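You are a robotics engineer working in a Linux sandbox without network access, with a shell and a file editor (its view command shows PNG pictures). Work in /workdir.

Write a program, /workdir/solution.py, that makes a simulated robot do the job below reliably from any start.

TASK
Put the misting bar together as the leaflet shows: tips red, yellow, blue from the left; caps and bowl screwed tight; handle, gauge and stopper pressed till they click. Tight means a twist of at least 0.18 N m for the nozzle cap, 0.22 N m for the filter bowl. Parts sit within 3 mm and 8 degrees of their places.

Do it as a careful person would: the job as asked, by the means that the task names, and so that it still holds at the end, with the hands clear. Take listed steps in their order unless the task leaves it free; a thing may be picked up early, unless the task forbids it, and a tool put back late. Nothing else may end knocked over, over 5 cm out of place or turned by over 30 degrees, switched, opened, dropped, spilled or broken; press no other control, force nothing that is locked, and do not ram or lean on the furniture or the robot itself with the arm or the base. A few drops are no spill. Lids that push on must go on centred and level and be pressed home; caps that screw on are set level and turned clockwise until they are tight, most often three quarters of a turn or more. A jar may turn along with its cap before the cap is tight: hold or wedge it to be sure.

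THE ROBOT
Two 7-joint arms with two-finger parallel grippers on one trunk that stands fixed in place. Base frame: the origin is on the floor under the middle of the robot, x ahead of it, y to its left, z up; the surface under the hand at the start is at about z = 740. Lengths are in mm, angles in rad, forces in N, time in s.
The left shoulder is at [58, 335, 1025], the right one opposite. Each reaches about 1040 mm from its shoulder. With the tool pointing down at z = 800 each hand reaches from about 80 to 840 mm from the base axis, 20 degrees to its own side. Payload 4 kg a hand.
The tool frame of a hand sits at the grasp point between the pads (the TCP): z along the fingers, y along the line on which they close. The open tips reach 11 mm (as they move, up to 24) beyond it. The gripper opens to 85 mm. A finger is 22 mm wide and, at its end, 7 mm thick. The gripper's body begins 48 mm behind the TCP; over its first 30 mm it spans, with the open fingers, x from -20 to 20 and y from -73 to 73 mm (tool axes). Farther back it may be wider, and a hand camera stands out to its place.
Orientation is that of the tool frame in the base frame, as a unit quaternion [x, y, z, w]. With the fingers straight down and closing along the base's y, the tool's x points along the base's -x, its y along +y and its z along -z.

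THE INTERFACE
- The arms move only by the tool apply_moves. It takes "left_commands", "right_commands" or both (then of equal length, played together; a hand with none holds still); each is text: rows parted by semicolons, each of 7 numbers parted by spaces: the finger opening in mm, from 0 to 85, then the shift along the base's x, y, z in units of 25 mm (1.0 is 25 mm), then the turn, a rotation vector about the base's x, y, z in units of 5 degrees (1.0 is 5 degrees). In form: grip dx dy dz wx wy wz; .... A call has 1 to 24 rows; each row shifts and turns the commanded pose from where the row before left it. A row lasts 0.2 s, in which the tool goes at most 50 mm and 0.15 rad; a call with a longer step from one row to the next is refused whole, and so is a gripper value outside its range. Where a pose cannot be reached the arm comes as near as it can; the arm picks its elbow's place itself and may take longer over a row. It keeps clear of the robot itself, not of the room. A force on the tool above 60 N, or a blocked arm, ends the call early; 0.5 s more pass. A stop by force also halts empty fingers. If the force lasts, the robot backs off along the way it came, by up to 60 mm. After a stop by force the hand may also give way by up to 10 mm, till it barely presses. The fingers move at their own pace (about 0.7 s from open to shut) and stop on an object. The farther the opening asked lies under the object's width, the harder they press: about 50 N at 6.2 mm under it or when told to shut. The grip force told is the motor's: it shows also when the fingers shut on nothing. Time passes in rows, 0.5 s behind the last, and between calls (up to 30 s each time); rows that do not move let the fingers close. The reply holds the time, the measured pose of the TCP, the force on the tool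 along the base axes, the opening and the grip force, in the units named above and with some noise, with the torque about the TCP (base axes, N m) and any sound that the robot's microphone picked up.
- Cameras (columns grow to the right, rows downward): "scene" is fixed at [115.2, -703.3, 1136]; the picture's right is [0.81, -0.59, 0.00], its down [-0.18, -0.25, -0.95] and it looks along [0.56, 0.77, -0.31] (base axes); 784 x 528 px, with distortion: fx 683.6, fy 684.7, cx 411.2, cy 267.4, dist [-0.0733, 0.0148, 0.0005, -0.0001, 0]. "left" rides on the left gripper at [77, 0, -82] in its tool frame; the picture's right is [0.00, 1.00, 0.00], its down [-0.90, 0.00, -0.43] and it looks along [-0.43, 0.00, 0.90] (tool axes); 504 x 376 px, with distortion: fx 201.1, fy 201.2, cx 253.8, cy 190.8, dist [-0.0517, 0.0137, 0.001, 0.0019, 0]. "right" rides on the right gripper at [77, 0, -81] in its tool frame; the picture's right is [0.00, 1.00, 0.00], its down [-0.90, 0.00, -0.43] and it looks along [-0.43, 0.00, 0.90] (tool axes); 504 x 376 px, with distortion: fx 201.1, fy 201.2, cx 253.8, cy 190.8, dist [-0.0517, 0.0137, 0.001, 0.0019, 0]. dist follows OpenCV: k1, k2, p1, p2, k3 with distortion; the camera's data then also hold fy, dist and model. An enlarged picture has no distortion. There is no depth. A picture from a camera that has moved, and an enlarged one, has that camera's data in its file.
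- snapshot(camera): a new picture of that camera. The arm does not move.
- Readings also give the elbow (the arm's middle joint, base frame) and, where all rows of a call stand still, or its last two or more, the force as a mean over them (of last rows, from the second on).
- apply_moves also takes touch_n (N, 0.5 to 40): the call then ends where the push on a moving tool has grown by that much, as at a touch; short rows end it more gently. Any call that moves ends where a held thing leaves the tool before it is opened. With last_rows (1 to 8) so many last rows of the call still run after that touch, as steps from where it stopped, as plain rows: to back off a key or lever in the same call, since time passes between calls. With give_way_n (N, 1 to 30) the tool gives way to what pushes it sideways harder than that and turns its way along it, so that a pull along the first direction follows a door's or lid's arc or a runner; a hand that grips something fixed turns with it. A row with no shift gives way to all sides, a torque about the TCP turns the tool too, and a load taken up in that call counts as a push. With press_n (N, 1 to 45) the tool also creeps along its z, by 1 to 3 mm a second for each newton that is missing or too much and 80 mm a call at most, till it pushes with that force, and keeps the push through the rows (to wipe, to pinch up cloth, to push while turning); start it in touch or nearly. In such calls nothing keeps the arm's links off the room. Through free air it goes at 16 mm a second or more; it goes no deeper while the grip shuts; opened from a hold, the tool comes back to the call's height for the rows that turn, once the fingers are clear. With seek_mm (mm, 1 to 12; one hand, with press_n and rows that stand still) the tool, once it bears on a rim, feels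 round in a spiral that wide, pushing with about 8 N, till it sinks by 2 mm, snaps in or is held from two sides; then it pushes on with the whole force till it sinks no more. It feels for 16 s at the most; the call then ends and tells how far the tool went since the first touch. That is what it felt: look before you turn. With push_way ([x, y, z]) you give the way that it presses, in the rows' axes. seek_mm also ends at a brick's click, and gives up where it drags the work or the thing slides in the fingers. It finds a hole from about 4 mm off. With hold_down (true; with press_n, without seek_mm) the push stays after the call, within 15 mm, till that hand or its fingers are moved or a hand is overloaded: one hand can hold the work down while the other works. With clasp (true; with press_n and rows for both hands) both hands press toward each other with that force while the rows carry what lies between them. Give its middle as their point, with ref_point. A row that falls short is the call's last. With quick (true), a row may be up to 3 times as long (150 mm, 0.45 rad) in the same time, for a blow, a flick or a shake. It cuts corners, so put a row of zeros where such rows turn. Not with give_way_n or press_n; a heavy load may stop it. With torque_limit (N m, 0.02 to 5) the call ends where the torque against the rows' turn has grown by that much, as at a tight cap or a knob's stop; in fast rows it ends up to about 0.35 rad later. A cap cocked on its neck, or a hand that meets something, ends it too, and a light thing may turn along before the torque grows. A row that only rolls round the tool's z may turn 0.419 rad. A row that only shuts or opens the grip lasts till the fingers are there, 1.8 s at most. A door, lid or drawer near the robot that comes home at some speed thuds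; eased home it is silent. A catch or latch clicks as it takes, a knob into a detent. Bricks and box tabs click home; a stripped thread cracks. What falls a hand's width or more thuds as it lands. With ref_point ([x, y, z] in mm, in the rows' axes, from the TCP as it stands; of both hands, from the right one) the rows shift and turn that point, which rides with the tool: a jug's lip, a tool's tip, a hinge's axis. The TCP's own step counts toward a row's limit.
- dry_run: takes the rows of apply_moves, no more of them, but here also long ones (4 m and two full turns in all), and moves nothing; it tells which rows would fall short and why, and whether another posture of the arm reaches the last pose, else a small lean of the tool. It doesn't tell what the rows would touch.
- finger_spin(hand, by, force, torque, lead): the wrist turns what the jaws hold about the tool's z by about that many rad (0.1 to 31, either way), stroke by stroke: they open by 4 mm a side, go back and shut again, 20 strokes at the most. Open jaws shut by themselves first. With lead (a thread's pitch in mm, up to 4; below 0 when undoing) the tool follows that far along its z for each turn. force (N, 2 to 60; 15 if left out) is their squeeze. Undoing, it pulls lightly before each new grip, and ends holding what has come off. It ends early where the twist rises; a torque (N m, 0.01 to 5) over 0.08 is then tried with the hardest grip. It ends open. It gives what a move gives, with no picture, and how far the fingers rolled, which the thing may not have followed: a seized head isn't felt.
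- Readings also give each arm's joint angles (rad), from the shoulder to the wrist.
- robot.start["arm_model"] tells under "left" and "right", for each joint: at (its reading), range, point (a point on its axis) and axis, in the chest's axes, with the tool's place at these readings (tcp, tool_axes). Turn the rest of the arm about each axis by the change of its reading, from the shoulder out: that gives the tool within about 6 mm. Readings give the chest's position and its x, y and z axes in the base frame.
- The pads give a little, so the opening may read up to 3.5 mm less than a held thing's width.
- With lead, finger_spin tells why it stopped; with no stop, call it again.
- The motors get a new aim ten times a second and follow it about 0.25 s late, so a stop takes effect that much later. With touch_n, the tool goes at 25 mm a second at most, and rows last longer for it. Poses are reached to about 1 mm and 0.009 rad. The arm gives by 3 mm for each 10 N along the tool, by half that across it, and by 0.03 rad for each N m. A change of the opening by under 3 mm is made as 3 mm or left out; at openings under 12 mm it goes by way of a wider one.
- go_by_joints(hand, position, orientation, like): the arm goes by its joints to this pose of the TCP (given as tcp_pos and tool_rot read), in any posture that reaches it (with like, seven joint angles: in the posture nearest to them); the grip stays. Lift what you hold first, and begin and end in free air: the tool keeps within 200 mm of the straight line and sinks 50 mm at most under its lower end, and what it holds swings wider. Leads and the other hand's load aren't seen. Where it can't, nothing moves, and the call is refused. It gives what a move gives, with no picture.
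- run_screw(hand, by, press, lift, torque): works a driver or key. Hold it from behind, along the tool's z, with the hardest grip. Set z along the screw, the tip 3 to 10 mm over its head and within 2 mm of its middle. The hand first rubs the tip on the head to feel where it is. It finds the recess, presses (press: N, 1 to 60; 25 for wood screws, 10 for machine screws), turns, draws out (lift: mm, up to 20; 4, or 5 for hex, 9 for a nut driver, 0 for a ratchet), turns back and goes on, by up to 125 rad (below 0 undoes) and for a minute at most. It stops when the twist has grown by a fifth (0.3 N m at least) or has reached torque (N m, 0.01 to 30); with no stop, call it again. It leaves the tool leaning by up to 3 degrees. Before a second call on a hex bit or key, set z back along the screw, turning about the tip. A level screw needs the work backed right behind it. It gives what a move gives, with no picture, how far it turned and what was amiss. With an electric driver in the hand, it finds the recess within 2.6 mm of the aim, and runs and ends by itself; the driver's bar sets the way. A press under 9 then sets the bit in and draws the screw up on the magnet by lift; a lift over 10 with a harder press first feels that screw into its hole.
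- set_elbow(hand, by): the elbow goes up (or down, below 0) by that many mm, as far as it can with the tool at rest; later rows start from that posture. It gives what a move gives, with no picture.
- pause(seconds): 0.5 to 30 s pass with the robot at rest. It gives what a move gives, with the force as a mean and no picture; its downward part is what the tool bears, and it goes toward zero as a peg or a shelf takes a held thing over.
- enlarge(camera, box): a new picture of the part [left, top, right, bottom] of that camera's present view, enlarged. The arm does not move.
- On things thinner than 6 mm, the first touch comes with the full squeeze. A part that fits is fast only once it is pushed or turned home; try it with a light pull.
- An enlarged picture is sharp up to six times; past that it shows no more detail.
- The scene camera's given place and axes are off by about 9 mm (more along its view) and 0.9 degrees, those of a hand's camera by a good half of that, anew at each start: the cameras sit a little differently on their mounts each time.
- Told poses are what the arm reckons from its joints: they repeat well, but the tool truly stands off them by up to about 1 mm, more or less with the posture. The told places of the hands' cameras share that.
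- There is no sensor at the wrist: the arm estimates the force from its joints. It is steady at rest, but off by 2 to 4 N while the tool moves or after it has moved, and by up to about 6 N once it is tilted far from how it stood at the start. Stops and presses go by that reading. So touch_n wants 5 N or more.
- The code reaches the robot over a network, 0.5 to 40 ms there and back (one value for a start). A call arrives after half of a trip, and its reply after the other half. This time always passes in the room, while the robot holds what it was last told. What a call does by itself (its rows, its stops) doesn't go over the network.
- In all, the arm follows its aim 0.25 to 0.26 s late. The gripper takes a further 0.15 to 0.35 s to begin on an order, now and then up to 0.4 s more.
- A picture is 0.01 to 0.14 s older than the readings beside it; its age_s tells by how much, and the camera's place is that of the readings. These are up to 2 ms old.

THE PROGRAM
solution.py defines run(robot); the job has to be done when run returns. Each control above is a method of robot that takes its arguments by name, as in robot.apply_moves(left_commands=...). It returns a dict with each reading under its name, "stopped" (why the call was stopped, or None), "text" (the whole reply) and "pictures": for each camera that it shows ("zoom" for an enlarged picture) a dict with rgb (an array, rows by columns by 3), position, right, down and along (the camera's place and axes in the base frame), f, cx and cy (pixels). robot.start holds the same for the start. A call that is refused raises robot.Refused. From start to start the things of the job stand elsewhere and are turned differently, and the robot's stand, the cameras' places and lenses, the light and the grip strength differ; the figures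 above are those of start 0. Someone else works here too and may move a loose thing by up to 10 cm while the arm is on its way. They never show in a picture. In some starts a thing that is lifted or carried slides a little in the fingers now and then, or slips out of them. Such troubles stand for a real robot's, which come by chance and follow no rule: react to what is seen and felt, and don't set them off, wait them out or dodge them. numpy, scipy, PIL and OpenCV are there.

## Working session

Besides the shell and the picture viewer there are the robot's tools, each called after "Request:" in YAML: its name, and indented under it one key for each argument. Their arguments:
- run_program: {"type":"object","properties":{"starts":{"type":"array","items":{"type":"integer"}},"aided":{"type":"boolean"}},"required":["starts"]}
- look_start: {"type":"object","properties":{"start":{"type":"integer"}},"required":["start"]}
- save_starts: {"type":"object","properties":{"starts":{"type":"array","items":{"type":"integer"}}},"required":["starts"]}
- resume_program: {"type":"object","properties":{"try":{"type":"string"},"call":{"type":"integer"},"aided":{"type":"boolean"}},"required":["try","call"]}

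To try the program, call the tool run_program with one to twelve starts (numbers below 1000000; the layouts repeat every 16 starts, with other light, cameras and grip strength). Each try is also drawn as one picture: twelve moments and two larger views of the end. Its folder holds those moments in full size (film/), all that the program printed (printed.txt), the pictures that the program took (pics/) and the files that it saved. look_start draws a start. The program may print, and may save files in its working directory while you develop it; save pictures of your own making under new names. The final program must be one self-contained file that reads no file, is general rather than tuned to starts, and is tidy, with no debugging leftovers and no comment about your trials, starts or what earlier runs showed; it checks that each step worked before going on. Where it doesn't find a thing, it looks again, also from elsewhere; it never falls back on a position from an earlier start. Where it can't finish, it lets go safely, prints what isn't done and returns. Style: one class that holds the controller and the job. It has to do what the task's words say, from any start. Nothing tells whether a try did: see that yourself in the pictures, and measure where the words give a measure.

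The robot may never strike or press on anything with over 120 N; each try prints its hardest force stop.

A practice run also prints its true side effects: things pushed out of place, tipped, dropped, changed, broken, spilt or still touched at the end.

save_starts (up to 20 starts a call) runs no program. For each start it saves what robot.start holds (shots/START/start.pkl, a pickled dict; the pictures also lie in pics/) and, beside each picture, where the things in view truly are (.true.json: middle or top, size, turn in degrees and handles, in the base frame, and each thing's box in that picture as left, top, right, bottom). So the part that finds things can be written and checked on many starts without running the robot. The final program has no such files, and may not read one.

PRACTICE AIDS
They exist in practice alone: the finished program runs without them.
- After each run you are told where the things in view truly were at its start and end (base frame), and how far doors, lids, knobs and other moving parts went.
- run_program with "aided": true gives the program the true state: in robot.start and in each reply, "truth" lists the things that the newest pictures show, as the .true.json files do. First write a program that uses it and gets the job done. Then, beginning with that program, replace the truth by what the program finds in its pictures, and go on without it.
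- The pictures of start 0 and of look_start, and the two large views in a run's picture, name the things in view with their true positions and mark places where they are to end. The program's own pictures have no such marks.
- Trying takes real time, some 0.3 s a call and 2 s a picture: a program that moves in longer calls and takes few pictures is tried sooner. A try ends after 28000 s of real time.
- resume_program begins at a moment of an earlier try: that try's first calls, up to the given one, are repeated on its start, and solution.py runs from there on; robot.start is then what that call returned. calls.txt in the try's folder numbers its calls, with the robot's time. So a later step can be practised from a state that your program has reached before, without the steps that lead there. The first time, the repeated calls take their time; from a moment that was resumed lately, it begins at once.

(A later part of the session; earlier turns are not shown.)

Request:
run_program:
  starts: [0,16,32,48]
  aided: true

```text
start 0: the program ran to its end; ended at 79 s after 65 calls; force stops 0; side effects: none; picture: runs/007_start0/film.png
truly, at the start (base frame, mm): nozzle strainer middle [543.0, -130.0, 754.0], turned -3.0 degrees; nozzle strainer middle [856.0, -126.0, 754.0], turned 141.0 degrees; nozzle strainer middle [383.0, -138.0, 754.0], turned -40.0 degrees; red spray tip middle [645.0, -151.0, 752.0], turned -160.0 degrees; yellow spray tip middle [615.0, 6.0, 764.0], turned -42.0 degrees; blue spray tip middle [611.0, -242.0, 752.0], turned -110.0 degrees; sealing ring middle [706.0, 384.0, 776.0], turned -93.0 degrees; filter cartridge middle [441.0, 227.0, 769.0], turned 106.0 degrees; nozzle cap middle [434.0, -225.0, 752.0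], turned 179.0 degrees; nozzle cap middle [667.0, -343.0, 752.0], turned -79.0 degrees; nozzle cap middle [485.0, 52.0, 752.0], turned -56.0 degrees; filter bowl middle [499.0, 581.0, 764.0], turned 80.0 degrees; valve handle middle [786.0, 223.0, 749.0], turned -148.0 degrees; pressure gauge middle [493.0, 350.0, 761.0], turned -75.0 degrees; drain stopper middle [495.0, 272.0, 747.0], turned -161.0 degrees; green spray tip middle [699.0, -103.0, 770.0], turned -88.0 degrees
truly, at the end (base frame, mm): nozzle strainer middle [543.0, -130.0, 754.0], turned -3.0 degrees; nozzle strainer middle [856.0, -126.0, 754.0], turned 141.0 degrees; nozzle strainer middle [594.0, -85.0, 802.0], turned -38.0 degrees; red spray tip middle [645.0, -151.0, 752.0], turned -160.0 degrees; yellow spray tip middle [615.0, 6.0, 764.0], turned -42.0 degrees; blue spray tip middle [554.0, -218.0, 748.0], turned -112.0 degrees; sealing ring middle [706.0, 384.0, 776.0], turned -93.0 degrees; filter cartridge middle [441.0, 227.0, 769.0], turned 106.0 degrees; nozzle cap middle [594.0, -84.0, 814.0], turned 138.0 degrees; nozzle cap middle [667.0, -343.0, 752.0], turned -79.0 degrees; nozzle cap middle [485.0, 52.0, 752.0], turned -56.0 degrees; filter bowl middle [499.0, 581.0, 764.0], turned 80.0 degrees; valve handle middle [786.0, 223.0, 749.0], turned -148.0 degrees; pressure gauge middle [493.0, 350.0, 761.0], turned -75.0 degrees; drain stopper middle [495.0, 272.0, 747.0], turned -161.0 degrees; green spray tip middle [699.0, -103.0, 770.0], turned -88.0 degrees
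turn about the tool's z of: [0.873, -6.283]"] real 3.8
    hard t 67.1 pos [594.2, -83.4, 835.7] F [0.1, 0.3, 0.0] T [-0.06, 0.09, 0.15] open 32.0 47.3 | stop: None | ["right joints allow a turn about the tool's z of: [0.698, -6.283]"] real 3.3
    hard t 68.2 pos [594.2, -83.4, 835.7] F [1.3, 1.0, -0.2] T [-0.09, 0.15, 0.08] open 32.0 47.5 | stop: None | ["right joints allow a turn about the tool's z of: [0.698, -6.283]"] real 3.1
    hard t 69.3 pos [594.3, -83.4, 835.6] F [1.3, 0.8, -0.2] T [-0.08, 0.12, 0.01] open 32.0 47.6 | stop: None | ["right joints allow a turn about the tool's z of: [0.524, -6.283]"] real 3.2
    hard t 70.5 pos [594.3, -83.4, 835.6] F [0.3, 1.3, 0.1] T [-0.33, 0.07, 0.07] open 32.0 48.2 | stop: None | ["right joints allow a turn about the tool's z of: [0.524, -6.283]"] real 4.0
    hard t 71.6 pos [594.3, -83.4, 835.6] F [0.2, 1.3, 0.1] T [-0.22, -0.04, 0.11] open 32.0 47.8 | stop: None | ["right joints allow a turn about the tool's z of: [0.349, -6.283]"] real 3.7
    hard t 72.7 pos [594.3, -83.5, 835.6] F [0.4, 1.7, -0.4] T [-0.37, 0.02, 0.0] open 32.0 48.2 | stop: None | ["right joints allow a turn about the tool's z of: [0.175, -6.283]"] real 3.7
    hard t 73.9 pos [594.4, -83.5, 835.6] F [0.1, 0.6, -1.4] T [-0.29, 0.0, 0.17] open 32.0 47.4 | stop: None | ["right joints allow a turn about the tool's z of: [0.175, -6.283]"] real 3.7
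    hard t 75.0 pos [594.6, -83.7, 835.6] F [-0.3, 1.6, -0.6] T [-0.22, -0.1, 0.08] open 32.0 47.9 | stop: None | ["right joints allow a turn about the tool's z of: [0.0, -6.283]"] real 3.8
    hard t 76.2 pos [594.6, -83.7, 835.7] F [2.3, 4.0, -0.7] T [-0.26, 0.09, 0.09] open 32.0 48.0 | stop: None | ["right joints allow a turn about the tool's z of: [0.0, -6.283]"] real 4.2
pic 7 right  (376, 504, 3) f 633.0 real 0.8
    truth {'name': 'nozzle cap', 'centre': [594.0, -84.0, 814.0], 'yaw': 138.0, 'tilt': 0, 'foot_top_z': [802.0, 827.0]}
    open t 77.5 pos [594.0, -83.4, 835.9] F [0.3, 2.0, -0.5] T [-0.22, 0.08, 0.05] open 49.9 0.1 | stop: None | ["right joints allow a turn about the tool's z of: [0.0, -6.283]"] real 2.7
    up t 78.6 pos [593.9, -83.5, 896.7] F [0.1, 1.8, -0.3] T [-0.37, 0.05, 0.11] open 49.9 0.0 | stop: None | ["right joints allow a turn about the tool's z of: [0.0, -6.283]"] real 2.0
pic 8 right  (376, 504, 3) f 940.1 real 0.7
    truth {'name': 'nozzle cap', 'centre': [594.0, -84.0, 814.0], 'yaw': 138.0, 'tilt': 0, 'foot_top_z': [802.0, 827.0]}
end Sun Jan  3 12:18:00 2027

start 16: the program ran to its end; ended at 81 s after 75 calls; force stops 0; side effects: none; picture: runs/007_start16/film.png
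truly, at the start (base frame, mm): nozzle strainer middle [543.0, -130.0, 754.0], turned -3.0 degrees; nozzle strainer middle [856.0, -126.0, 754.0], turned 141.0 degrees; nozzle strainer middle [383.0, -138.0, 754.0], turned -40.0 degrees; red spray tip middle [645.0, -151.0, 752.0], turned -160.0 degrees; yellow spray tip middle [615.0, 6.0, 764.0], turned -42.0 degrees; blue spray tip middle [611.0, -242.0, 752.0], turned -110.0 degrees; sealing ring middle [706.0, 384.0, 776.0], turned -93.0 degrees; filter cartridge middle [441.0, 227.0, 769.0], turned 106.0 degrees; nozzle cap middle [434.0, -225.0, 752.0], turned 179.0 degrees; nozzle cap middle [667.0, -343.0, 752.0], turned -79.0 degrees; nozzle cap middle [485.0, 52.0, 752.0], turned -56.0 degrees; filter bowl middle [499.0, 581.0, 764.0], turned 80.0 degrees; valve handle middle [786.0, 223.0, 749.0], turned -148.0 degrees; pressure gauge middle [493.0, 350.0, 761.0], turned -75.0 degrees; drain stopper middle [495.0, 272.0, 747.0], turned -161.0 degrees; green spray tip middle [699.0, -103.0, 770.0], turned -88.0 degrees
truly, at the end (base frame, mm): nozzle strainer middle [543.0, -130.0, 754.0], turned -3.0 degrees; nozzle strainer middle [856.0, -126.0, 754.0], turned 141.0 degrees; nozzle strainer middle [383.0, -138.0, 754.0], turned -40.0 degrees; red spray tip middle [645.0, -151.0, 752.0], turned -160.0 degrees; yellow spray tip middle [615.0, 6.0, 764.0], turned -42.0 degrees; blue spray tip middle [611.0, -242.0, 752.0], turned -110.0 degrees; sealing ring middle [704.0, 385.0, 775.0], turned -91.0 degrees; filter cartridge middle [581.0, 281.0, 837.0], turned 107.0 degrees; nozzle cap middle [434.0, -225.0, 752.0], turned 179.0 degrees; nozzle cap middle [667.0, -343.0, 752.0], turned -79.0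 degrees; nozzle cap middle [485.0, 52.0, 752.0], turned -56.0 degrees; filter bowl middle [499.0, 581.0, 764.0], turned 80.0 degrees; valve handle middle [786.0, 223.0, 749.0], turned -148.0 degrees; pressure gauge middle [586.0, 139.0, 810.0], turned -2.0 degrees; drain stopper middle [495.0, 272.0, 747.0], turned -161.0 degrees; gauge holder middle [703.0, 316.0, 758.0], turned -93.0 degrees
 the row's line, as far along as the tool got | ["left joints allow a turn about the tool's z of: [1.047, -6.283]", "stopped in row 14 (left hand): the force on the tool changed by as much as was asked; the commanded pose now lies on the row's line, as far along as the tool got"] real 6.4
    rest t 69.5 pos [585.2, 205.1, 818.5] F [-1.3, 0.0, -1.2] T [0.29, -0.34, 0.0] open 9.9 0.3 | stop: None | ["left joints allow a turn about the tool's z of: [1.047, -6.283]"] real 2.4
    press 10 t 71.2 pos [585.1, 205.0, 818.4] F [-4.2, 1.1, 10.6] T [0.32, -0.25, 0.03] open 9.9 0.9 | stop: None | ["left joints allow a turn about the tool's z of: [1.047, -6.283]"] real 3.6
pic 16 left  (376, 504, 3) f 600.9 real 0.7
    truth {'name': 'valve handle', 'centre': [786.0, 223.0, 749.0], 'yaw': -148.0, 'tilt': 0, 'foot_top_z': [740.0, 759.0]}
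    press 20 t 73.1 pos [585.1, 205.0, 818.4] F [-6.4, 2.0, 19.1] T [0.36, -0.15, 0.04] open 9.9 0.0 | stop: None | ["left joints allow a turn about the tool's z of: [1.047, -6.283]"] real 3.5
pic 17 left  (376, 504, 3) f 600.9 real 0.6
    truth {'name': 'valve handle', 'centre': [786.0, 223.0, 749.0], 'yaw': -148.0, 'tilt': 0, 'foot_top_z': [740.0, 759.0]}
    press 30 t 75.4 pos [585.3, 204.7, 818.4] F [-8.6, 2.6, 28.4] T [0.24, 0.11, -0.13] open 6.4 9.8 | stop: None | ["left joints allow a turn about the tool's z of: [1.047, -6.283]"] real 5.0
pic 18 left  (376, 504, 3) f 600.9 real 1.3
    truth {'name': 'valve handle', 'centre': [786.0, 223.0, 749.0], 'yaw': -148.0, 'tilt': 0, 'foot_top_z': [740.0, 759.0]}
    press 45 t 77.2 pos [585.3, 204.7, 818.3] F [-12.1, 4.2, 45.1] T [0.3, 0.35, -0.14] open 6.4 10.0 | stop: None | ["left joints allow a turn about the tool's z of: [1.047, -6.283]"] real 4.0
pic 19 left  (376, 504, 3) f 600.9 real 0.7
    truth {'name': 'valve handle', 'centre': [786.0, 223.0, 749.0], 'yaw': -148.0, 'tilt': 0, 'foot_top_z': [740.0, 759.0]}
    open t 79.5 pos [585.4, 205.1, 818.4] F [-0.7, 0.7, -2.1] T [0.09, -0.28, -0.14] open 30.4 0.1 | stop: None | ["left joints allow a turn about the tool's z of: [1.047, -6.283]"] real 4.6
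    up t 80.6 pos [584.7, 205.7, 850.8] F [0.4, 0.8, -1.2] T [-0.02, -0.15, -0.24] open 30.4 0.1 | stop: None | ["left joints allow a turn about the tool's z of: [1.047, -6.283]"] real 2.1
pic 20 left  (376, 504, 3) f 622.7 real 1.6
    truth {'name': 'valve handle', 'centre': [786.0, 223.0, 749.0], 'yaw': -148.0, 'tilt': 0, 'foot_top_z': [740.0, 759.0]}
end Sun Jan  3 12:17:38 2027

start 32: the program ran to its end; ended at 91 s after 71 calls; force stops 0; side effects: none; picture: runs/007_start32/film.png
truly, at the start (base frame, mm): nozzle strainer middle [543.0, -130.0, 754.0], turned -3.0 degrees; nozzle strainer middle [856.0, -126.0, 754.0], turned 141.0 degrees; nozzle strainer middle [383.0, -138.0, 754.0], turned -40.0 degrees; red spray tip middle [645.0, -151.0, 752.0], turned -160.0 degrees; yellow spray tip middle [615.0, 6.0, 764.0], turned -42.0 degrees; blue spray tip middle [611.0, -242.0, 752.0], turned -110.0 degrees; sealing ring middle [706.0, 384.0, 776.0], turned -93.0 degrees; filter cartridge middle [441.0, 227.0, 769.0], turned 106.0 degrees; nozzle cap middle [434.0, -225.0, 752.0], turned 179.0 degrees; nozzle cap middle [667.0, -343.0, 752.0], turned -79.0 degrees; nozzle cap middle [485.0, 52.0, 752.0], turned -56.0 degrees; filter bowl middle [499.0, 581.0, 764.0], turned 80.0 degrees; valve handle middle [786.0, 223.0, 749.0], turned -148.0 degrees; pressure gauge middle [493.0, 350.0, 761.0], turned -75.0 degrees; drain stopper middle [495.0, 272.0, 747.0], turned -161.0 degrees; green spray tip middle [699.0, -103.0, 770.0], turned -88.0 degrees
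truly, at the end (base frame, mm): nozzle strainer middle [543.0, -130.0, 754.0], turned -3.0 degrees; nozzle strainer middle [856.0, -126.0, 754.0], turned 141.0 degrees; nozzle strainer middle [383.0, -138.0, 754.0], turned -40.0 degrees; red spray tip middle [645.0, -151.0, 752.0], turned -160.0 degrees; yellow spray tip middle [615.0, 6.0, 764.0], turned -42.0 degrees; blue spray tip middle [611.0, -242.0, 752.0], turned -110.0 degrees; sealing ring middle [706.0, 384.0, 776.0], turned -93.0 degrees; filter cartridge middle [441.0, 227.0, 769.0], turned 106.0 degrees; nozzle cap middle [434.0, -225.0, 752.0], turned 179.0 degrees; nozzle cap middle [667.0, -343.0, 752.0], turned -79.0 degrees; nozzle cap middle [485.0, 52.0, 752.0], turned -56.0 degrees; filter bowl middle [367.0, 607.0, 765.0], turned -136.0 degrees; valve handle middle [786.0, 223.0, 749.0], turned -148.0 degrees; pressure gauge middle [493.0, 350.0, 761.0], turned -75.0 degrees; drain stopper middle [495.0, 272.0, 747.0], turned -161.0 degrees; gauge holder middle [703.0, 316.0, 758.0], turned -93.0 degrees
7.0, 792.0]}
    hard t 78.2 pos [584.1, 281.8, 836.4] F [3.0, -2.9, -1.5] T [-0.05, -0.27, -0.01] open 11.8 36.5 | stop: None | ["left joints allow a turn about the tool's z of: [2.094, -5.411]"] real 2.3
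    hard t 79.3 pos [584.2, 282.0, 836.4] F [4.0, -2.9, -2.8] T [0.23, -0.54, 0.36] open 11.8 36.8 | stop: None | ["left joints allow a turn about the tool's z of: [1.92, -5.585]"] real 2.3
    hard t 80.4 pos [584.5, 282.2, 836.4] F [3.3, -4.3, -1.4] T [0.41, -0.8, 0.27] open 11.8 36.8 | stop: None | ["left joints allow a turn about the tool's z of: [1.92, -5.76]"] real 2.4
    hard t 81.5 pos [584.7, 282.5, 836.6] F [3.8, -3.1, -0.3] T [0.25, -0.97, 0.44] open 11.8 36.8 | stop: None | ["left joints allow a turn about the tool's z of: [1.745, -5.76]"] real 2.8
    hard t 82.7 pos [585.2, 282.5, 836.6] F [5.5, -3.6, -0.9] T [0.49, -0.51, 0.24] open 11.8 36.8 | stop: None | ["left joints allow a turn about the tool's z of: [1.571, -5.934]"] real 2.2
    hard t 83.8 pos [585.8, 282.5, 836.5] F [8.7, -3.2, -1.0] T [0.23, -0.47, 0.31] open 11.8 37.0 | stop: None | ["left joints allow a turn about the tool's z of: [1.571, -5.934]"] real 2.4
    hard t 84.9 pos [586.2, 282.3, 836.6] F [9.6, -2.7, -1.0] T [-0.01, -0.54, 0.45] open 11.8 37.0 | stop: None | ["left joints allow a turn about the tool's z of: [1.396, -6.109]"] real 2.4
    hard t 86.0 pos [586.5, 282.0, 836.5] F [10.4, -3.0, -2.1] T [0.17, -0.59, 0.39] open 11.8 36.7 | stop: None | ["left joints allow a turn about the tool's z of: [1.396, -6.283]"] real 2.4
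    hard t 87.1 pos [586.5, 281.5, 836.6] F [8.5, -4.2, -3.0] T [0.11, -0.69, 0.33] open 11.8 36.5 | stop: None | ["left joints allow a turn about the tool's z of: [1.222, -6.283]"] real 2.9
    hard t 88.2 pos [586.5, 280.8, 836.9] F [8.7, -3.9, -2.4] T [0.25, -0.51, 0.12] open 11.8 36.7 | stop: None | ["left joints allow a turn about the tool's z of: [1.222, -6.283]"] real 2.3
pic 12 left  (376, 504, 3) f 535.7 real 0.8
    truth {'name': 'filter bowl', 'centre': [367.0, 607.0, 765.0], 'yaw': -136.0, 'tilt': 92, 'foot_top_z': [737.0, 792.0]}
    open t 90.1 pos [586.3, 280.8, 836.9] F [-1.9, -1.7, -2.6] T [0.24, -0.13, -0.16] open 62.2 0.1 | stop: None | ["left joints allow a turn about the tool's z of: [1.222, -6.283]"] real 3.8
    up t 91.2 pos [580.3, 282.1, 897.2] F [-1.6, -1.1, -1.6] T [0.13, -0.1, -0.14] open 62.2 0.0 | stop: None | ["left joints allow a turn about the tool's z of: [1.047, -6.283]"] real 2.2
end Sun Jan  3 12:17:36 2027

start 48: the program ran to its end; ended at 31 s after 30 calls; force stops 0; side effects: none; picture: runs/007_start48/film.png
truly, at the start (base frame, mm): nozzle strainer middle [543.0, -130.0, 754.0], turned -3.0 degrees; nozzle strainer middle [856.0, -126.0, 754.0], turned 141.0 degrees; nozzle strainer middle [383.0, -138.0, 754.0], turned -40.0 degrees; red spray tip middle [645.0, -151.0, 752.0], turned -160.0 degrees; yellow spray tip middle [615.0, 6.0, 764.0], turned -42.0 degrees; blue spray tip middle [611.0, -242.0, 752.0], turned -110.0 degrees; sealing ring middle [706.0, 384.0, 776.0], turned -93.0 degrees; filter cartridge middle [441.0, 227.0, 769.0], turned 106.0 degrees; nozzle cap middle [434.0, -225.0, 752.0], turned 179.0 degrees; nozzle cap middle [667.0, -343.0, 752.0], turned -79.0 degrees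; nozzle cap middle [485.0, 52.0, 752.0], turned -56.0 degrees; filter bowl middle [499.0, 581.0, 764.0], turned 80.0 degrees; valve handle middle [786.0, 223.0, 749.0], turned -148.0 degrees; pressure gauge middle [493.0, 350.0, 761.0], turned -75.0 degrees; drain stopper middle [495.0, 272.0, 747.0], turned -161.0 degrees; gauge holder middle [703.0, 316.0, 758.0], turned -93.0 degrees
truly, at the end (base frame, mm): nozzle strainer middle [543.0, -130.0, 754.0], turned -3.0 degrees; nozzle strainer middle [383.0, -138.0, 754.0], turned -40.0 degrees; red spray tip middle [645.0, -151.0, 752.0], turned -160.0 degrees; yellow spray tip middle [615.0, 6.0, 764.0], turned -42.0 degrees; blue spray tip middle [611.0, -242.0, 752.0], turned -110.0 degrees; sealing ring middle [706.0, 384.0, 776.0], turned -93.0 degrees; filter cartridge middle [441.0, 227.0, 769.0], turned 106.0 degrees; nozzle cap middle [434.0, -225.0, 752.0], turned 179.0 degrees; nozzle cap middle [667.0, -343.0, 752.0], turned -79.0 degrees; nozzle cap middle [485.0, 52.0, 752.0], turned -56.0 degrees; filter bowl middle [499.0, 581.0, 764.0], turned 80.0 degrees; valve handle middle [786.0, 223.0, 749.0], turned -148.0 degrees; pressure gauge middle [493.0, 350.0, 761.0], turned -75.0 degrees; drain stopper middle [495.0, 272.0, 747.0], turned -161.0 degrees; green spray tip middle [699.0, -103.0, 770.0], turned -88.0 degrees; nozzle holder middle [725.0, -130.0, 752.0], turned -88.0 degrees
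he tool's z of: [2.618, -6.283]", "stopped in row 19 (left hand): the force on the tool changed by as much as was asked; the commanded pose now lies on the row's line, as far along as the tool got"] real 8.3
    rest t 20.2 pos [584.6, -128.8, 824.3] F [-0.2, -1.9, -0.4] T [0.37, -0.03, -0.03] open 9.2 0.1 | stop: None | ["left joints allow a turn about the tool's z of: [2.618, -6.283]"] real 2.3
    press 10 t 21.9 pos [584.5, -128.6, 824.0] F [-3.7, 1.9, 10.1] T [0.4, 0.04, -0.02] open 9.2 0.4 | stop: None | ["left joints allow a turn about the tool's z of: [2.618, -6.283]"] real 3.8
pic 5 left  (376, 504, 3) f 791.8 real 0.7
    truth {'name': 'drain stopper', 'centre': [495.0, 272.0, 747.0], 'yaw': -161.0, 'tilt': 90, 'foot_top_z': [740.0, 755.0]}
    press 20 t 24.4 pos [583.7, -129.0, 824.1] F [-10.5, 8.3, 21.5] T [0.38, -0.05, -0.01] open 7.1 15.6 | stop: None | ["left joints allow a turn about the tool's z of: [2.443, -6.283]"] real 5.2
pic 6 left  (376, 504, 3) f 792.0 real 1.2
    truth {'name': 'drain stopper', 'centre': [495.0, 272.0, 747.0], 'yaw': -161.0, 'tilt': 90, 'foot_top_z': [740.0, 755.0]}
    press 30 t 26.3 pos [583.5, -129.1, 823.9] F [-13.4, 10.8, 31.2] T [0.31, 0.13, -0.15] open 8.2 2.3 | stop: None | ["left joints allow a turn about the tool's z of: [2.443, -6.283]"] real 4.2
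pic 7 left  (376, 504, 3) f 792.0 real 0.7
    truth {'name': 'drain stopper', 'centre': [495.0, 272.0, 747.0], 'yaw': -161.0, 'tilt': 90, 'foot_top_z': [740.0, 755.0]}
    press 45 t 28.1 pos [583.3, -129.0, 823.7] F [-19.1, 16.1, 45.0] T [0.31, 0.06, -0.16] open 8.5 2.7 | stop: None | ["left joints allow a turn about the tool's z of: [2.443, -6.283]"] real 4.0
pic 8 left  (376, 504, 3) f 792.5 real 0.7
    truth {'name': 'drain stopper', 'centre': [495.0, 272.0, 747.0], 'yaw': -161.0, 'tilt': 90, 'foot_top_z': [740.0, 755.0]}
    open t 30.1 pos [582.6, -126.4, 821.8] F [-1.2, -2.5, -0.1] T [0.53, -0.2, 0.11] open 30.3 0.1 | stop: None | ["left joints allow a turn about the tool's z of: [2.618, -6.283]"] real 4.1
move left [ 570.4 -109.   863. ] err [  1.5  -2.6 -33.1] [1.6  1.35 0.49] F [-0.3, -1.7, -0.1] stopped None t 31.0 real 2.4 []
pic 9 left  (376, 504, 3) f 935.1 real 0.7
    truth {'name': 'drain stopper', 'centre': [495.0, 272.0, 747.0], 'yaw': -161.0, 'tilt': 90, 'foot_top_z': [740.0, 755.0]}
0.27187085151672363 every row is in reach
0.08414769172668457 every row is in reach
0.15282583236694336 every row is in reach
end Sun Jan  3 12:15:20 2027
```

```bash
cd /workdir && cat > pp.sh <<'EOF'
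#!/bin/bash
sed -E -e 's/\| \[.*allow a turn about the tool.s z of: (\[[^]]*\])"(, )?/\1 /' -e 's/\| stop: None //' -e 's/ real [0-9.]+( \[\])?//' -e "s/'(name|centre|foot_top_z)': //g" -e 's/; the commanded pose now lies[^|"]*//g' -e 's/the force on the tool changed by as much as was asked/TOUCH/g' -e 's/ stopped None//' -e 's/"stopped in row.*//' -e 's/\(376, 504, 3\) f [0-9.]+//' "$@"
EOF
chmod +x pp.sh; ./pp.sh runs/007_start0/printed.txt | cut -c1-230; ./pp.sh runs/007_start48/printed.txt | head -24 | cut -c1-230
```

```text
begin Sun Jan  3 12:14:07 2027
move right [ 383 -138  900] err [-0.7 -0.2  0. ] [-0.11  0.11 -0.23] F [0.1, -0.2, 0.1] t 1.7
move right [ 383.  -138.   813.4] err [ 0.8  0.7 -0.2] [0.   0.11 0.23] F [-0.3, -0.1, 0.7] t 2.6
move right [ 383.  -138.   783.4] err [-0.6 -0.5  0.2] [ 0.34 -0.11  0.23] F [-0.2, -0.1, 1.7] t 3.6
    close t 4.7 pos [382.4, -138.5, 783.8] F [-0.1, 0.1, 1.6] T [-0.02, -0.2, 0.07] open 17.2 19.5 [6.283, -1.571] ]
pic 0 right closed 
move right [ 383 -138  900] err [0.7 0.  0.1] [-0.11  0.11 -0.34] F [0.0, 1.9, 0.0] t 6.0
move right [593.4 -84.7 900. ] err [-0.4  0.8 -0.8] [0.   0.11 0.11] F [0.1, 0.5, -0.4] t 7.5
move right [593.4 -84.7 855.4] err [ 0.7 -0.7  0.2] [-0.   -0.23 -0.11] F [-0.9, 0.3, 0.4] t 8.4
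    down t 10.5 pos [593.8, -84.6, 831.6] F [0.9, 1.3, 3.3] T [-0.17, -0.01, 0.05] open 17.2 19.4 | stop: stopped in row 8 (right hand): TOUCH
    rest t 11.5 pos [593.3, -84.7, 831.6] F [1.9, 2.9, 2.2] T [-0.05, -0.03, 0.07] open 17.2 19.3 [6.283, -0.873] ]
    open t 12.6 pos [593.3, -85.0, 831.5] F [1.1, 1.2, 2.6] T [-0.1, 0.05, 0.07] open 35.6 0.1 [6.283, -0.873] ]
    up t 13.7 pos [593.9, -85.4, 892.6] F [-0.3, 0.3, -1.5] T [0.02, -0.18, 0.07] open 35.6 0.1 [6.283, -0.873] ]
move right [ 611 -242  900] err [-0.4  0.7 -1.1] [-0.23 -0.23  0.  ] F [0.1, 2.0, 0.0] t 15.1
move right [ 611.  -242.   807.5] err [0.  0.1 0.2] [-0.11  0.23 -0.11] F [-0.8, 0.8, 0.9] t 16.2
move right [ 611.  -242.   777.5] err [ 0.3  0.2 -0.1] [-0.11  0.34 -0.11] F [0.3, 1.7, 1.4] t 17.3
    close t 18.5 pos [611.1, -241.8, 777.1] F [-0.3, 1.8, 0.9] T [-0.23, -0.05, 0.14] open 9.2 0.1 [6.283, -0.698] ]
pic 1 right closed 
move right [ 611 -242  900] err [-0.2 -0.4  0.7] [-0.34 -0.11  0.34] F [0.9, 1.1, 0.8] t 19.9
move right [593.4 -84.7 900. ] err [ 0.1 -0.1 -0.4] [-0.23  0.11 -0.12] F [1.1, -0.6, -0.2] t 21.2
move right [593.4 -84.7 859.5] err [ 0.4  0.3 -0.2] [0.23 0.   0.11] F [0.0, 1.2, 0.4] t 22.1
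    down t 24.0 pos [593.3, -84.9, 840.7] F [0.2, 1.3, 1.7] T [-0.35, 0.06, 0.06] open 9.2 0.1 | stop: stopped in row 7 (right hand): TOUCH
    rest t 24.9 pos [593.3, -84.7, 840.7] F [0.1, 1.4, 1.1] T [-0.36, 0.05, 0.03] open 9.2 0.1 [6.283, -0.873] ]
    open t 26.3 pos [593.3, -84.7, 840.7] F [0.2, 1.5, 0.9] T [-0.38, 0.03, 0.07] open 35.2 0.1 [6.283, -0.873] ]
    up t 27.5 pos [593.2, -84.8, 901.0] F [0.5, 1.1, -1.2] T [-0.02, -0.05, 0.06] open 35.2 0.1 [6.283, -0.873] ]
move right [ 434 -225  900] err [ 0.1 -0.5 -0.3] [-0.06  0.22 -0.09] F [0.0, 1.1, -0.3] t 29.2
move right [ 434.  -225.   802.4] err [-0.1  0.8 -0.7] [-0.09  0.33  0.02] F [-0.1, 0.4, 0.4] t 30.3
move right [ 434.  -225.   772.4] err [1.3 0.  0.5] [ 0.09 -0.33  0.02] F [0.5, 2.1, 0.5] t 31.2
    close t 32.4 pos [435.2, -225.0, 773.1] F [0.7, 1.9, 0.1] T [-0.41, 0.07, 0.14] open 32.9 22.8 [6.283, -0.698] ]
pic 2 right closed 
move right [ 434 -225  900] err [-0.1  0.1  1. ] [-0.08 -0.14  0.02] F [-0.6, 1.4, -1.9] t 33.7
move right [593.4 -84.7 900. ] err [-0.4 -0.7 -0.8] [0. 0. 0.] F [-0.5, 1.0, 0.0] t 35.3
move right [593.4 -84.7 870.4] err [0.  1.  0.8] [ 0.14 -0.08  0.  ] F [0.0, 0.6, -0.8] t 36.1
    down t 38.6 pos [593.8, -83.8, 837.2] F [0.2, 0.6, 2.7] T [0.04, -0.02, 0.12] open 32.4 20.4 | stop: stopped in row 10 (right hand): TOUCH
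    rest t 39.6 pos [593.8, -83.7, 837.2] F [0.1, 0.7, 2.3] T [0.02, -0.05, 0.12] open 32.4 21.2 [6.283, -0.349] ]
pic 3 right  
    truth {'nozzle cap', [594.0, -84.0, 816.0], 'yaw': 172.0, 'tilt': 0, [804.0, 829.0]}
    roll t 45.7 pos [593.4, -84.3, 836.7] F [0.0, 0.5, 4.0] T [0.01, 0.05, 0.07] open 32.0 20.1 [3.665, -3.491] ]
pic 4 right  
    truth {'nozzle cap', [594.0, -84.0, 815.0], 'yaw': -7.0, 'tilt': 0, [803.0, 828.0]}
    roll t 52.3 pos [593.9, -83.3, 835.9] F [1.0, 1.7, 1.0] T [-0.11, -0.09, 0.09] open 32.0 21.3 | stop: stopped in row 10 (right hand): the torque grew by the amount asked; the commanded pose is now the measured one [1.571, -5.7
pic 5 right  
    truth {'nozzle cap', [594.0, -84.0, 815.0], 'yaw': -133.0, 'tilt': 0, [802.0, 827.0]}
    rest t 53.3 pos [593.9, -83.3, 835.9] F [0.4, 1.2, 1.2] T [-0.1, -0.05, 0.08] open 32.0 20.9 [1.571, -5.76] ]
    fine t 54.5 pos [594.0, -83.3, 835.8] F [0.5, 1.2, 0.5] T [-0.11, 0.03, 0.03] open 32.0 21.2 [1.396, -5.76] ]
    fine t 55.6 pos [594.0, -83.4, 835.8] F [-0.7, 1.7, 0.6] T [-0.32, -0.22, 0.05] open 32.0 20.5 [1.396, -5.934] ]
    fine t 56.7 pos [594.0, -83.4, 835.8] F [-0.2, 1.9, 0.7] T [-0.41, -0.12, 0.1] open 32.0 20.8 [1.396, -5.934] ]
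    fine t 57.9 pos [594.1, -83.4, 835.8] F [-0.7, 2.1, 0.6] T [-0.39, -0.16, 0.11] open 32.0 19.7 [1.222, -5.934] ]
    fine t 59.0 pos [594.0, -83.3, 835.8] F [-1.3, 2.2, 1.8] T [-0.31, -0.18, 0.12] open 32.0 20.3 [1.222, -5.934] ]
    fine t 60.1 pos [594.1, -83.3, 835.8] F [-1.9, 2.0, 1.5] T [-0.3, -0.34, 0.18] open 32.0 20.3 [1.222, -6.109] ]
    fine t 61.3 pos [594.1, -83.3, 835.7] F [-1.5, 0.9, 1.1] T [-0.28, -0.23, 0.03] open 32.0 20.3 [1.047, -6.109] ]
    fine t 62.4 pos [594.1, -83.3, 835.7] F [-1.8, 0.8, 1.1] T [-0.21, -0.22, 0.12] open 32.0 20.5 [1.047, -6.109] ]
    fine t 63.5 pos [594.1, -83.3, 835.7] F [-1.8, 1.3, 0.6] T [-0.27, -0.24, 0.1] open 32.0 20.1 [1.047, -6.283] ]
    fine t 64.7 pos [594.1, -83.3, 835.7] F [-1.1, 1.1, 0.5] T [-0.23, -0.14, 0.1] open 32.0 20.9 [1.047, -6.283] ]
pic 6 right  
    truth {'nozzle cap', [594.0, -84.0, 815.0], 'yaw': -162.0, 'tilt': 0, [802.0, 827.0]}
    hard t 65.9 pos [594.2, -83.4, 835.7] F [-0.4, 0.8, 0.3] T [-0.17, 0.01, 0.08] open 32.0 47.7 [0.873, -6.283] ]
    hard t 67.1 pos [594.2, -83.4, 835.7] F [0.1, 0.3, 0.0] T [-0.06, 0.09, 0.15] open 32.0 47.3 [0.698, -6.283] ]
    hard t 68.2 pos [594.2, -83.4, 835.7] F [1.3, 1.0, -0.2] T [-0.09, 0.15, 0.08] open 32.0 47.5 [0.698, -6.283] ]
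    hard t 69.3 pos [594.3, -83.4, 835.6] F [1.3, 0.8, -0.2] T [-0.08, 0.12, 0.01] open 32.0 47.6 [0.524, -6.283] ]
    hard t 70.5 pos [594.3, -83.4, 835.6] F [0.3, 1.3, 0.1] T [-0.33, 0.07, 0.07] open 32.0 48.2 [0.524, -6.283] ]
    hard t 71.6 pos [594.3, -83.4, 835.6] F [0.2, 1.3, 0.1] T [-0.22, -0.04, 0.11] open 32.0 47.8 [0.349, -6.283] ]
    hard t 72.7 pos [594.3, -83.5, 835.6] F [0.4, 1.7, -0.4] T [-0.37, 0.02, 0.0] open 32.0 48.2 [0.175, -6.283] ]
    hard t 73.9 pos [594.4, -83.5, 835.6] F [0.1, 0.6, -1.4] T [-0.29, 0.0, 0.17] open 32.0 47.4 [0.175, -6.283] ]
    hard t 75.0 pos [594.6, -83.7, 835.6] F [-0.3, 1.6, -0.6] T [-0.22, -0.1, 0.08] open 32.0 47.9 [0.0, -6.283] ]
    hard t 76.2 pos [594.6, -83.7, 835.7] F [2.3, 4.0, -0.7] T [-0.26, 0.09, 0.09] open 32.0 48.0 [0.0, -6.283] ]
pic 7 right  
    truth {'nozzle cap', [594.0, -84.0, 814.0], 'yaw': 138.0, 'tilt': 0, [802.0, 827.0]}
    open t 77.5 pos [594.0, -83.4, 835.9] F [0.3, 2.0, -0.5] T [-0.22, 0.08, 0.05] open 49.9 0.1 [0.0, -6.283] ]
    up t 78.6 pos [593.9, -83.5, 896.7] F [0.1, 1.8, -0.3] T [-0.37, 0.05, 0.11] open 49.9 0.0 [0.0, -6.283] ]
pic 8 right  
    truth {'nozzle cap', [594.0, -84.0, 814.0], 'yaw': 138.0, 'tilt': 0, [802.0, 827.0]}
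end Sun Jan  3 12:18:00 2027
begin Sun Jan  3 12:14:05 2027
pic 0 left  
reach -2.6561399819987694
move left [555.4 288.3 850. ] err [-1.8 -2.   5.7] [ 0.04 -1.18 -0.27] F [-1.3, 1.7, 4.6] t 2.3
move left [555.4 288.3 801.9] err [-0.7 -1.3 15.4] [-0.55 -1.36 -0.58] F [-14.2, 1.1, 33.0] t 3.2
pic 1 left  
move left [521.2 279.2 766.6] err [34.3  7.2 50.5] [-0.08 -0.89 -0.17] F [-1.6, -0.4, 4.4] stopped stopped in row 2 (left hand): TOUCH
    close t 5.4 pos [555.3, 282.6, 818.0] F [-2.0, -6.0, 8.7] T [0.21, -0.52, -0.2] open 10.5 2.0 [0.524, -6.109] ]
pic 2 left  
move left [521.2 279.2 850. ] err [ 0.3  4.7 -2. ] [ 0.17 -0.08  0.43] F [-1.1, 1.6, 3.1] t 6.4
pic 3 left  
    truth {'drain stopper', [495.0, 272.0, 747.0], 'yaw': -161.0, 'tilt': 90, [740.0, 755.0]}
move right [ 400 -450 1050] err [ 0.3 -0.7 -0.1] [ 0.23 -0.11  0.11] F [0.7, -0.2, -0.5] t 8.9
move left [480 100 950] err [0.6 0.2 0.8] [ 0.06 -0.05 -0.32] F [-0.3, -1.3, 0.6] t 12.3
move left [ 584.2 -129.3  923.2] err [ 0.4  0.2 -0.1] [0.05 0.22 0.09] F [1.0, -2.5, 0.1] t 14.0
move left [ 584.2 -129.3  855.2] err [ 0.5 -0.1  0.4] [-0.37  0.1  -0.08] F [0.0, -1.5, -0.3] t 15.0
pic 4 left  
    truth {'drain stopper', [495.0, 272.0, 747.0], 'yaw': -161.0, 'tilt': 90, [740.0, 755.0]}
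off [-11.00124633  15.71140802  43.18008767]
    down t 19.3 pos [583.8, -128.4, 823.6] F [-1.0, -1.6, -0.6] T [0.37, -0.1, 0.03] open 9.2 0.1 | stop: stopped in row 19 (left hand): TOUCH
    rest t 20.2 pos [584.6, -128.8, 824.3] F [-0.2, -1.9, -0.4] T [0.37, -0.03, -0.03] open 9.2 0.1 [2.618, -6.283] ]
    press 10 t 21.9 pos [584.5, -128.6, 824.0] F [-3.7, 1.9, 10.1] T [0.4, 0.04, -0.02] open 9.2 0.4 [2.618, -6.283] ]
pic 5 left  
    truth {'drain stopper', [495.0, 272.0, 747.0], 'yaw': -161.0, 'tilt': 90, [740.0, 755.0]}
```

```bash
cd /workdir && ./pp.sh runs/007_start16/printed.txt | cut -c1-200 | head -100; ./pp.sh runs/007_start32/printed.txt | head -32 | cut -c1-200
```

```text
begin Sun Jan  3 12:14:09 2027
move left [706 384 900] err [1.  0.4 0. ] [-0.23  0.11  0.  ] F [0.3, -0.1, 0.9] t 2.5
move left [706.  384.  824.3] err [-0.5  0.4  1.4] [ 0.   -0.11  0.  ] F [-1.4, 1.0, -0.2] t 3.5
move left [706.  384.  794.3] err [ 0.2 -0.4 -2. ] [0. 0. 0.] F [-1.0, 1.5, -0.8] t 4.6
    close t 5.7 pos [706.2, 383.7, 793.2] F [-0.7, 1.4, -1.2] T [-0.13, -0.36, -0.18] open 48.8 8.7 [0.175, -6.283] ]
pic 0 left closed 
move left [706 384 900] err [ -0.4  -0.6 -25.1] [-0.11  0.    0.  ] F [-1.1, -0.7, 0.1] stopped stopped in row 3 (left hand): the held thing left the tool; the commanded pose is now the measured one t
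move left [582.4 280.8 900. ] err [-0.5  0.3  0.4] [ 0.11 -0.11  0.  ] F [-0.1, -0.2, -0.8] t 8.3
move left [582.4 280.8 849.3] err [ 0.  -0.7 -0.7] [0.   0.23 0.  ] F [-1.2, -0.7, 0.0] t 9.2
pic 1 left  
    truth {'sealing ring', [704.0, 385.0, 775.0], 'yaw': -91.0, 'tilt': 5, [771.0, 779.0]}
seat at 816.0050642205679
    down t 13.7 pos [582.6, 281.0, 817.5] F [-2.3, 0.3, 1.8] T [0.12, -0.36, 0.01] open 46.4 0.1 | stop: stopped in row 19 (left hand): TOUCH
    rest t 14.6 pos [582.8, 280.8, 817.5] F [-2.0, -0.2, 1.1] T [0.11, -0.37, 0.02] open 46.4 0.1 [0.698, -6.283] ]
pic 2 left  
    truth {'sealing ring', [704.0, 385.0, 775.0], 'yaw': -91.0, 'tilt': 5, [771.0, 779.0]}
    open t 15.8 pos [582.8, 280.8, 817.4] F [-1.6, -0.3, 0.7] T [0.13, -0.39, 0.05] open 60.5 0.0 [0.698, -6.283] ]
    up t 16.9 pos [582.4, 280.4, 877.3] F [-1.2, 0.0, -1.0] T [0.16, -0.3, -0.21] open 60.5 0.0 [0.698, -6.283] ]
pic 3 left  
    truth {'sealing ring', [704.0, 385.0, 775.0], 'yaw': -91.0, 'tilt': 5, [771.0, 779.0]}
move left [441 227 920] err [-0.2  0.4  0.1] [ 0.   -0.11  0.  ] F [-0.8, 0.4, 0.3] t 18.5
move left [441.  227.  835.9] err [ 0.5 -0.5 -0.4] [-0.11  0.11  0.  ] F [-1.0, -0.3, -0.2] t 19.4
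move left [441.  227.  805.9] err [-0.2 -0.1 -0.5] [-0.11  0.11  0.  ] F [-0.5, 0.0, -0.6] t 20.4
    close t 21.7 pos [441.7, 227.1, 806.3] F [-0.8, 0.3, -1.9] T [0.03, -0.38, 0.01] open 25.9 21.7 [1.222, -6.283] ]
pic 4 left closed 
move left [441 227 920] err [-0.7  0.5  0.6] [-0.11 -0.23 -0.11] F [-1.5, 0.8, -0.8] t 22.9
move left [582.4 280.8 920. ] err [ 0.2 -0.7 -0.7] [-0.11  0.11 -0.  ] F [0.0, -0.8, -0.7] t 24.2
move left [582.4 280.8 897.9] err [-0.5 -0.2 -0. ] [ 0.11 -0.23  0.  ] F [-0.7, 0.7, -1.2] t 24.9
pic 5 left  
seat at 873.9123009550659
    down t 27.2 pos [582.3, 280.6, 874.1] F [-1.8, -0.2, 0.5] T [0.09, -0.53, -0.06] open 25.9 21.4 | stop: stopped in row 8 (left hand): TOUCH
    rest t 28.1 pos [582.4, 280.6, 874.1] F [-1.9, -0.2, 0.4] T [0.09, -0.54, -0.07] open 25.9 21.6 [0.698, -6.283] ]
    truth {'filter cartridge', [581.0, 281.0, 837.0], 'yaw': 107.0, 'tilt': 1, [808.0, 866.0]}
    press t 29.9 pos [582.6, 280.2, 873.9] F [-5.2, -0.4, 12.1] T [0.25, -0.38, -0.02] open 25.9 21.4 [0.698, -6.283] ]
    open t 31.4 pos [582.4, 280.2, 873.9] F [-2.1, -0.3, 0.5] T [0.08, -0.51, -0.07] open 45.1 0.1 [0.698, -6.283] ]
    up t 32.5 pos [582.0, 280.6, 926.9] F [-1.7, 0.2, -2.4] T [-0.13, -0.39, -0.1] open 45.1 0.1 [0.698, -6.283] ]
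pic 6 left  
    truth {'filter cartridge', [581.0, 281.0, 837.0], 'yaw': 107.0, 'tilt': 0, [808.0, 866.0]}
move left [493 350 950] err [ 0.   0.4 -0.6] [ 0.23 -0.34 -0.11] F [-1.0, -0.9, -0.7] t 33.9
move left [493.  350.  819.4] err [-0.5 -0.4  0.4] [-0.11  0.11  0.  ] F [-1.0, 0.4, -1.3] t 35.2
move left [493.  350.  789.4] err [ 0.4 -0.3 -0.5] [-0.11  0.23  0.  ] F [-0.9, 1.0, 0.9] t 36.3
    close t 37.4 pos [493.5, 349.5, 790.0] F [-0.3, 0.8, 0.9] T [-0.16, -0.14, 0.07] open 40.3 19.0 [0.873, -6.283] ]
pic 7 left closed 
move left [493 350 950] err [0.  0.4 0.4] [ 0.46 -0.34  0.  ] F [-0.9, 0.0, -1.0] t 38.8
move left [586.8 138.8 950. ] err [ 0.5  0.2 -1.6] [0.15 0.33 0.14] F [-1.0, 1.7, -2.1] t 40.6
move left [586.8 138.8 861.4] err [ 0.2 -0.9  1. ] [-0.14 -0.21 -0.11] F [-1.4, 0.9, 0.6] t 41.5
pic 8 left  
foot at ring top at 853.6714727996284
    down t 43.6 pos [586.7, 138.2, 839.5] F [-0.1, 0.1, 0.3] T [-0.12, -0.29, 0.02] open 40.3 19.5 | stop: stopped in row 8 (left hand): TOUCH
    rest t 44.5 pos [586.7, 138.2, 839.5] F [-0.3, 0.2, -0.1] T [-0.1, -0.3, 0.03] open 40.3 19.0 [0.698, -6.283] ]
    press 10 t 46.2 pos [587.2, 137.7, 839.0] F [-1.8, 0.9, 9.3] T [-0.04, -0.27, -0.04] open 40.3 19.7 [0.698, -6.283] ]
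pic 9 left  
    truth {'pressure gauge', [587.0, 138.0, 810.0], 'yaw': -88.0, 'tilt': 0, [789.0, 831.0]}
    press 20 t 48.1 pos [588.0, 137.6, 833.7] F [-2.2, 0.5, 15.9] T [0.19, -0.2, -0.2] open 40.3 19.8 [0.698, -6.283] ]
pic 10 left  
    truth {'pressure gauge', [587.0, 138.0, 810.0], 'yaw': -88.0, 'tilt': 0, [789.0, 831.0]}
    press 30 t 49.9 pos [588.8, 137.4, 809.9] F [0.7, 1.8, 11.6] T [-0.15, -0.05, -0.2] open 40.0 16.8 [0.698, -6.283] ]
pic 11 left  
    truth {'pressure gauge', [586.0, 138.0, 810.0], 'yaw': -88.0, 'tilt': 0, [789.0, 831.0]}
    press 45 t 51.8 pos [589.5, 137.2, 806.8] F [-9.9, 6.3, 45.4] T [0.13, 0.17, 0.04] open 40.3 23.8 [0.698, -6.283] ]
pic 12 left  
    truth {'pressure gauge', [587.0, 138.0, 810.0], 'yaw': -88.0, 'tilt': 0, [789.0, 831.0]}
    open t 53.8 pos [589.6, 137.2, 807.1] F [-1.3, 0.6, -1.2] T [-0.08, -0.15, -0.12] open 60.0 0.1 [0.698, -6.283] ]
    up t 55.0 pos [585.7, 138.6, 837.8] F [-1.1, -0.3, -1.0] T [0.04, -0.33, -0.21] open 60.0 0.0 [0.698, -6.283] ]
pic 13 left  
    truth {'pressure gauge', [587.0, 138.0, 810.0], 'yaw': -88.0, 'tilt': 0, [789.0, 831.0]}
move left [785.3 223.1 860. ] err [-88.3 -37.8 -10.3] [-0.1   0.06 19.8 ] F [-1.9, -1.2, -0.9] t 58.4
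move left [785.3 223.1 798.5] err [-88.3 -37.9  51.1] [-0.1   0.06 19.8 ] F [-1.9, -1.2, -0.9] t 59.1
move left [785.3 223.1 768.5] err [-88.  -37.1  80.4] [-0.15  0.21 19.8 ] F [-1.3, 0.0, -0.8] t 59.8
    close t 61.0 pos [697.3, 186.0, 848.9] F [-1.2, 0.0, -0.7] T [0.06, -0.25, -0.07] open 9.9 0.1 [0.0, -6.109] ]
pic 14 left closed 
move left [785.3 223.1 860. ] err [-88.  -37.1 -11.2] [-0.15  0.21 19.8 ] F [-1.3, -0.1, -0.7] t 61.8
move left [700 205 900] err [ -2.6 -15.1 -45.4] [ 0.11 -0.04  0.51] F [-2.0, -0.5, -1.5] t 62.5
move left [584.8 205.9 900. ] err [-0.1  0.4  0.4] [-0.23  0.11  0.15] F [-1.1, 0.5, -1.1] t 64.2
move left [584.8 205.9 840.5] err [ 0.  -0.5  0. ] [ 0.   -0.23 -0.11] F [-1.1, -0.1, -0.4] t 65.1
pic 15 left  
foot at stem top at 831.9539815852653
    down t 68.6 pos [585.1, 205.2, 818.5] F [-1.4, 0.0, -1.0] T [0.27, -0.34, 0.02] open 9.9 0.8 | stop: stopped in row 14 (left hand): TOUCH
    rest t 69.5 pos [585.2, 205.1, 818.5] F [-1.3, 0.0, -1.2] T [0.29, -0.34, 0.0] open 9.9 0.3 [1.047, -6.283] ]
    press 10 t 71.2 pos [585.1, 205.0, 818.4] F [-4.2, 1.1, 10.6] T [0.32, -0.25, 0.03] open 9.9 0.9 [1.047, -6.283] ]
pic 16 left  
    truth {'valve handle', [786.0, 223.0, 749.0], 'yaw': -148.0, 'tilt': 0, [740.0, 759.0]}
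    press 20 t 73.1 pos [585.1, 205.0, 818.4] F [-6.4, 2.0, 19.1] T [0.36, -0.15, 0.04] open 9.9 0.0 [1.047, -6.283] ]
pic 17 left  
    truth {'valve handle', [786.0, 223.0, 749.0], 'yaw': -148.0, 'tilt': 0, [740.0, 759.0]}
    press 30 t 75.4 pos [585.3, 204.7, 818.4] F [-8.6, 2.6, 28.4] T [0.24, 0.11, -0.13] open 6.4 9.8 [1.047, -6.283] ]
pic 18 left  
    truth {'valve handle', [786.0, 223.0, 749.0], 'yaw': -148.0, 'tilt': 0, [740.0, 759.0]}
    press 45 t 77.2 pos [585.3, 204.7, 818.3] F [-12.1, 4.2, 45.1] T [0.3, 0.35, -0.14] open 6.4 10.0 [1.047, -6.283] ]
pic 19 left  
    truth {'valve handle', [786.0, 223.0, 749.0], 'yaw': -148.0, 'tilt': 0, [740.0, 759.0]}
    open t 79.5 pos [585.4, 205.1, 818.4] F [-0.7, 0.7, -2.1] T [0.09, -0.28, -0.14] open 30.4 0.1 [1.047, -6.283] ]
    up t 80.6 pos [584.7, 205.7, 850.8] F [0.4, 0.8, -1.2] T [-0.02, -0.15, -0.24] open 30.4 0.1 [1.047, -6.283] ]
pic 20 left  
    truth {'valve handle', [786.0, 223.0, 749.0], 'yaw': -148.0, 'tilt': 0, [740.0, 759.0]}
end Sun Jan  3 12:17:38 2027
begin Sun Jan  3 12:14:10 2027
move left [505.3 579.2 900. ] err [ 0.2 -1.2  0.2] [-0.01 -0.11  0.02] F [-2.1, -1.3, -1.3] t 3.5
move left [505.3 579.2 775.8] err [ 0.5  1.5 -0.2] [0. 0. 0.] F [-1.9, -2.5, 0.1] t 5.8
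    close t 6.9 pos [505.8, 580.6, 775.6] F [-1.8, -2.6, 0.2] T [0.38, -0.35, -0.14] open 46.6 21.0 [0.175, -6.283] ]
move left [505.3 579.2 830. ] err [ 0.1 -0.1  0. ] [0. 0. 0.] F [-1.0, -1.2, -2.3] t 7.8
pic 0 left  
    truth {'filter bowl', [499.0, 580.0, 818.0], 'yaw': 80.0, 'tilt': 91, [793.0, 844.0]}
move left [480 500 830] err [-0.4 -0.8 -0.3] [-0.06 -0.22 -0.13] F [-2.2, -1.4, -2.4] stopped stopped in row 20 (left hand): the held thing left the tool; the commanded pose is now the measured one t 
move left [480.  500.  783.6] err [ 0.9 -0.6  5.3] [ 0.24 -0.42 -0.14] F [-3.8, -1.9, 14.2] t 14.4
    down t 15.5 pos [480.6, 499.4, 788.9] F [-0.7, -2.1, 1.4] T [0.22, -0.09, -0.07] open 44.8 17.9 | stop: stopped in row 3 (left hand): TOUCH
    rest t 17.1 pos [479.5, 499.8, 789.0] F [-1.2, -1.0, 1.8] T [0.31, -0.16, 0.04] open 44.8 18.4 [3.142, -4.887] ]
    open t 18.2 pos [479.5, 499.6, 787.9] F [-0.4, -1.4, -0.3] T [0.28, 0.05, -0.03] open 62.2 0.0 [3.142, -4.887] ]
    up t 19.4 pos [479.7, 499.0, 848.3] F [-0.1, -1.6, -3.4] T [0.15, -0.04, -0.17] open 62.2 0.1 [3.142, -4.887] ]
move left [480 500 900] err [ 0.1  0.  -1.6] [-0.33  0.09 -0.16] F [0.5, -3.1, -1.8] t 24.6
pic 1 left  
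    truth {'filter bowl', [494.0, 489.0, 765.0], 'yaw': -120.0, 'tilt': 92, [738.0, 791.0]}
[-0.8660254  0.5        0.       ]
reach 14
move left [443.  518.4 900. ] err [ 34.  -18.2  -1.3] [-55.71  32.   154.99] F [-1.5, -2.0, -2.5] t 25.9
move left [443.  518.4 804.9] err [-1.5 -0.2 -0.9] [0. 0. 0.] F [1.2, -0.6, 0.2] t 27.1
pic 2 left  
move left [473.7 500.7 769.5] err [1.7 0.1 0.3] [ 0.11 -0.04 -0.11] F [-2.3, -1.3, 0.7] t 29.8
    close t 31.4 pos [475.3, 501.0, 770.3] F [-2.4, -1.1, 0.6] T [0.14, -0.39, 0.12] open 48.5 28.6 [0.0, -6.109] ]
pic 3 left  
move left [473.7 500.7 900. ] err [-0.3 -0.3  0. ] [-0.07  0.15 -0.1 ] F [-1.8, -1.6, -4.7] t 33.2
pic 4 left  
    truth {'filter bowl', [493.0, 486.0, 894.0], 'yaw': -127.0, 'tilt': 91, [868.0, 920.0]}
move left [480 480 960] err [ -6.9  19.3 -60.2] [ 50.53 -44.87 157.04] F [-1.6, -0.2, -2.8] t 34.0
move left [587.2 278.  941.4] err [-114.5  220.2  -42. ] [ 50.71 -44.75 156.96] F [-1.5, 0.5, -2.6] t 34.7
pic 5 left  
    truth {'filter bowl', [492.0, 484.0, 893.0], 'yaw': -127.0, 'tilt': 91, [867.0, 920.0]}
move left [587.2 278.  891.4] err [-114.6  218.7    8.2] [ 50.42 -44.48 156.68] F [-1.0, 0.4, -2.2] t 35.6
```

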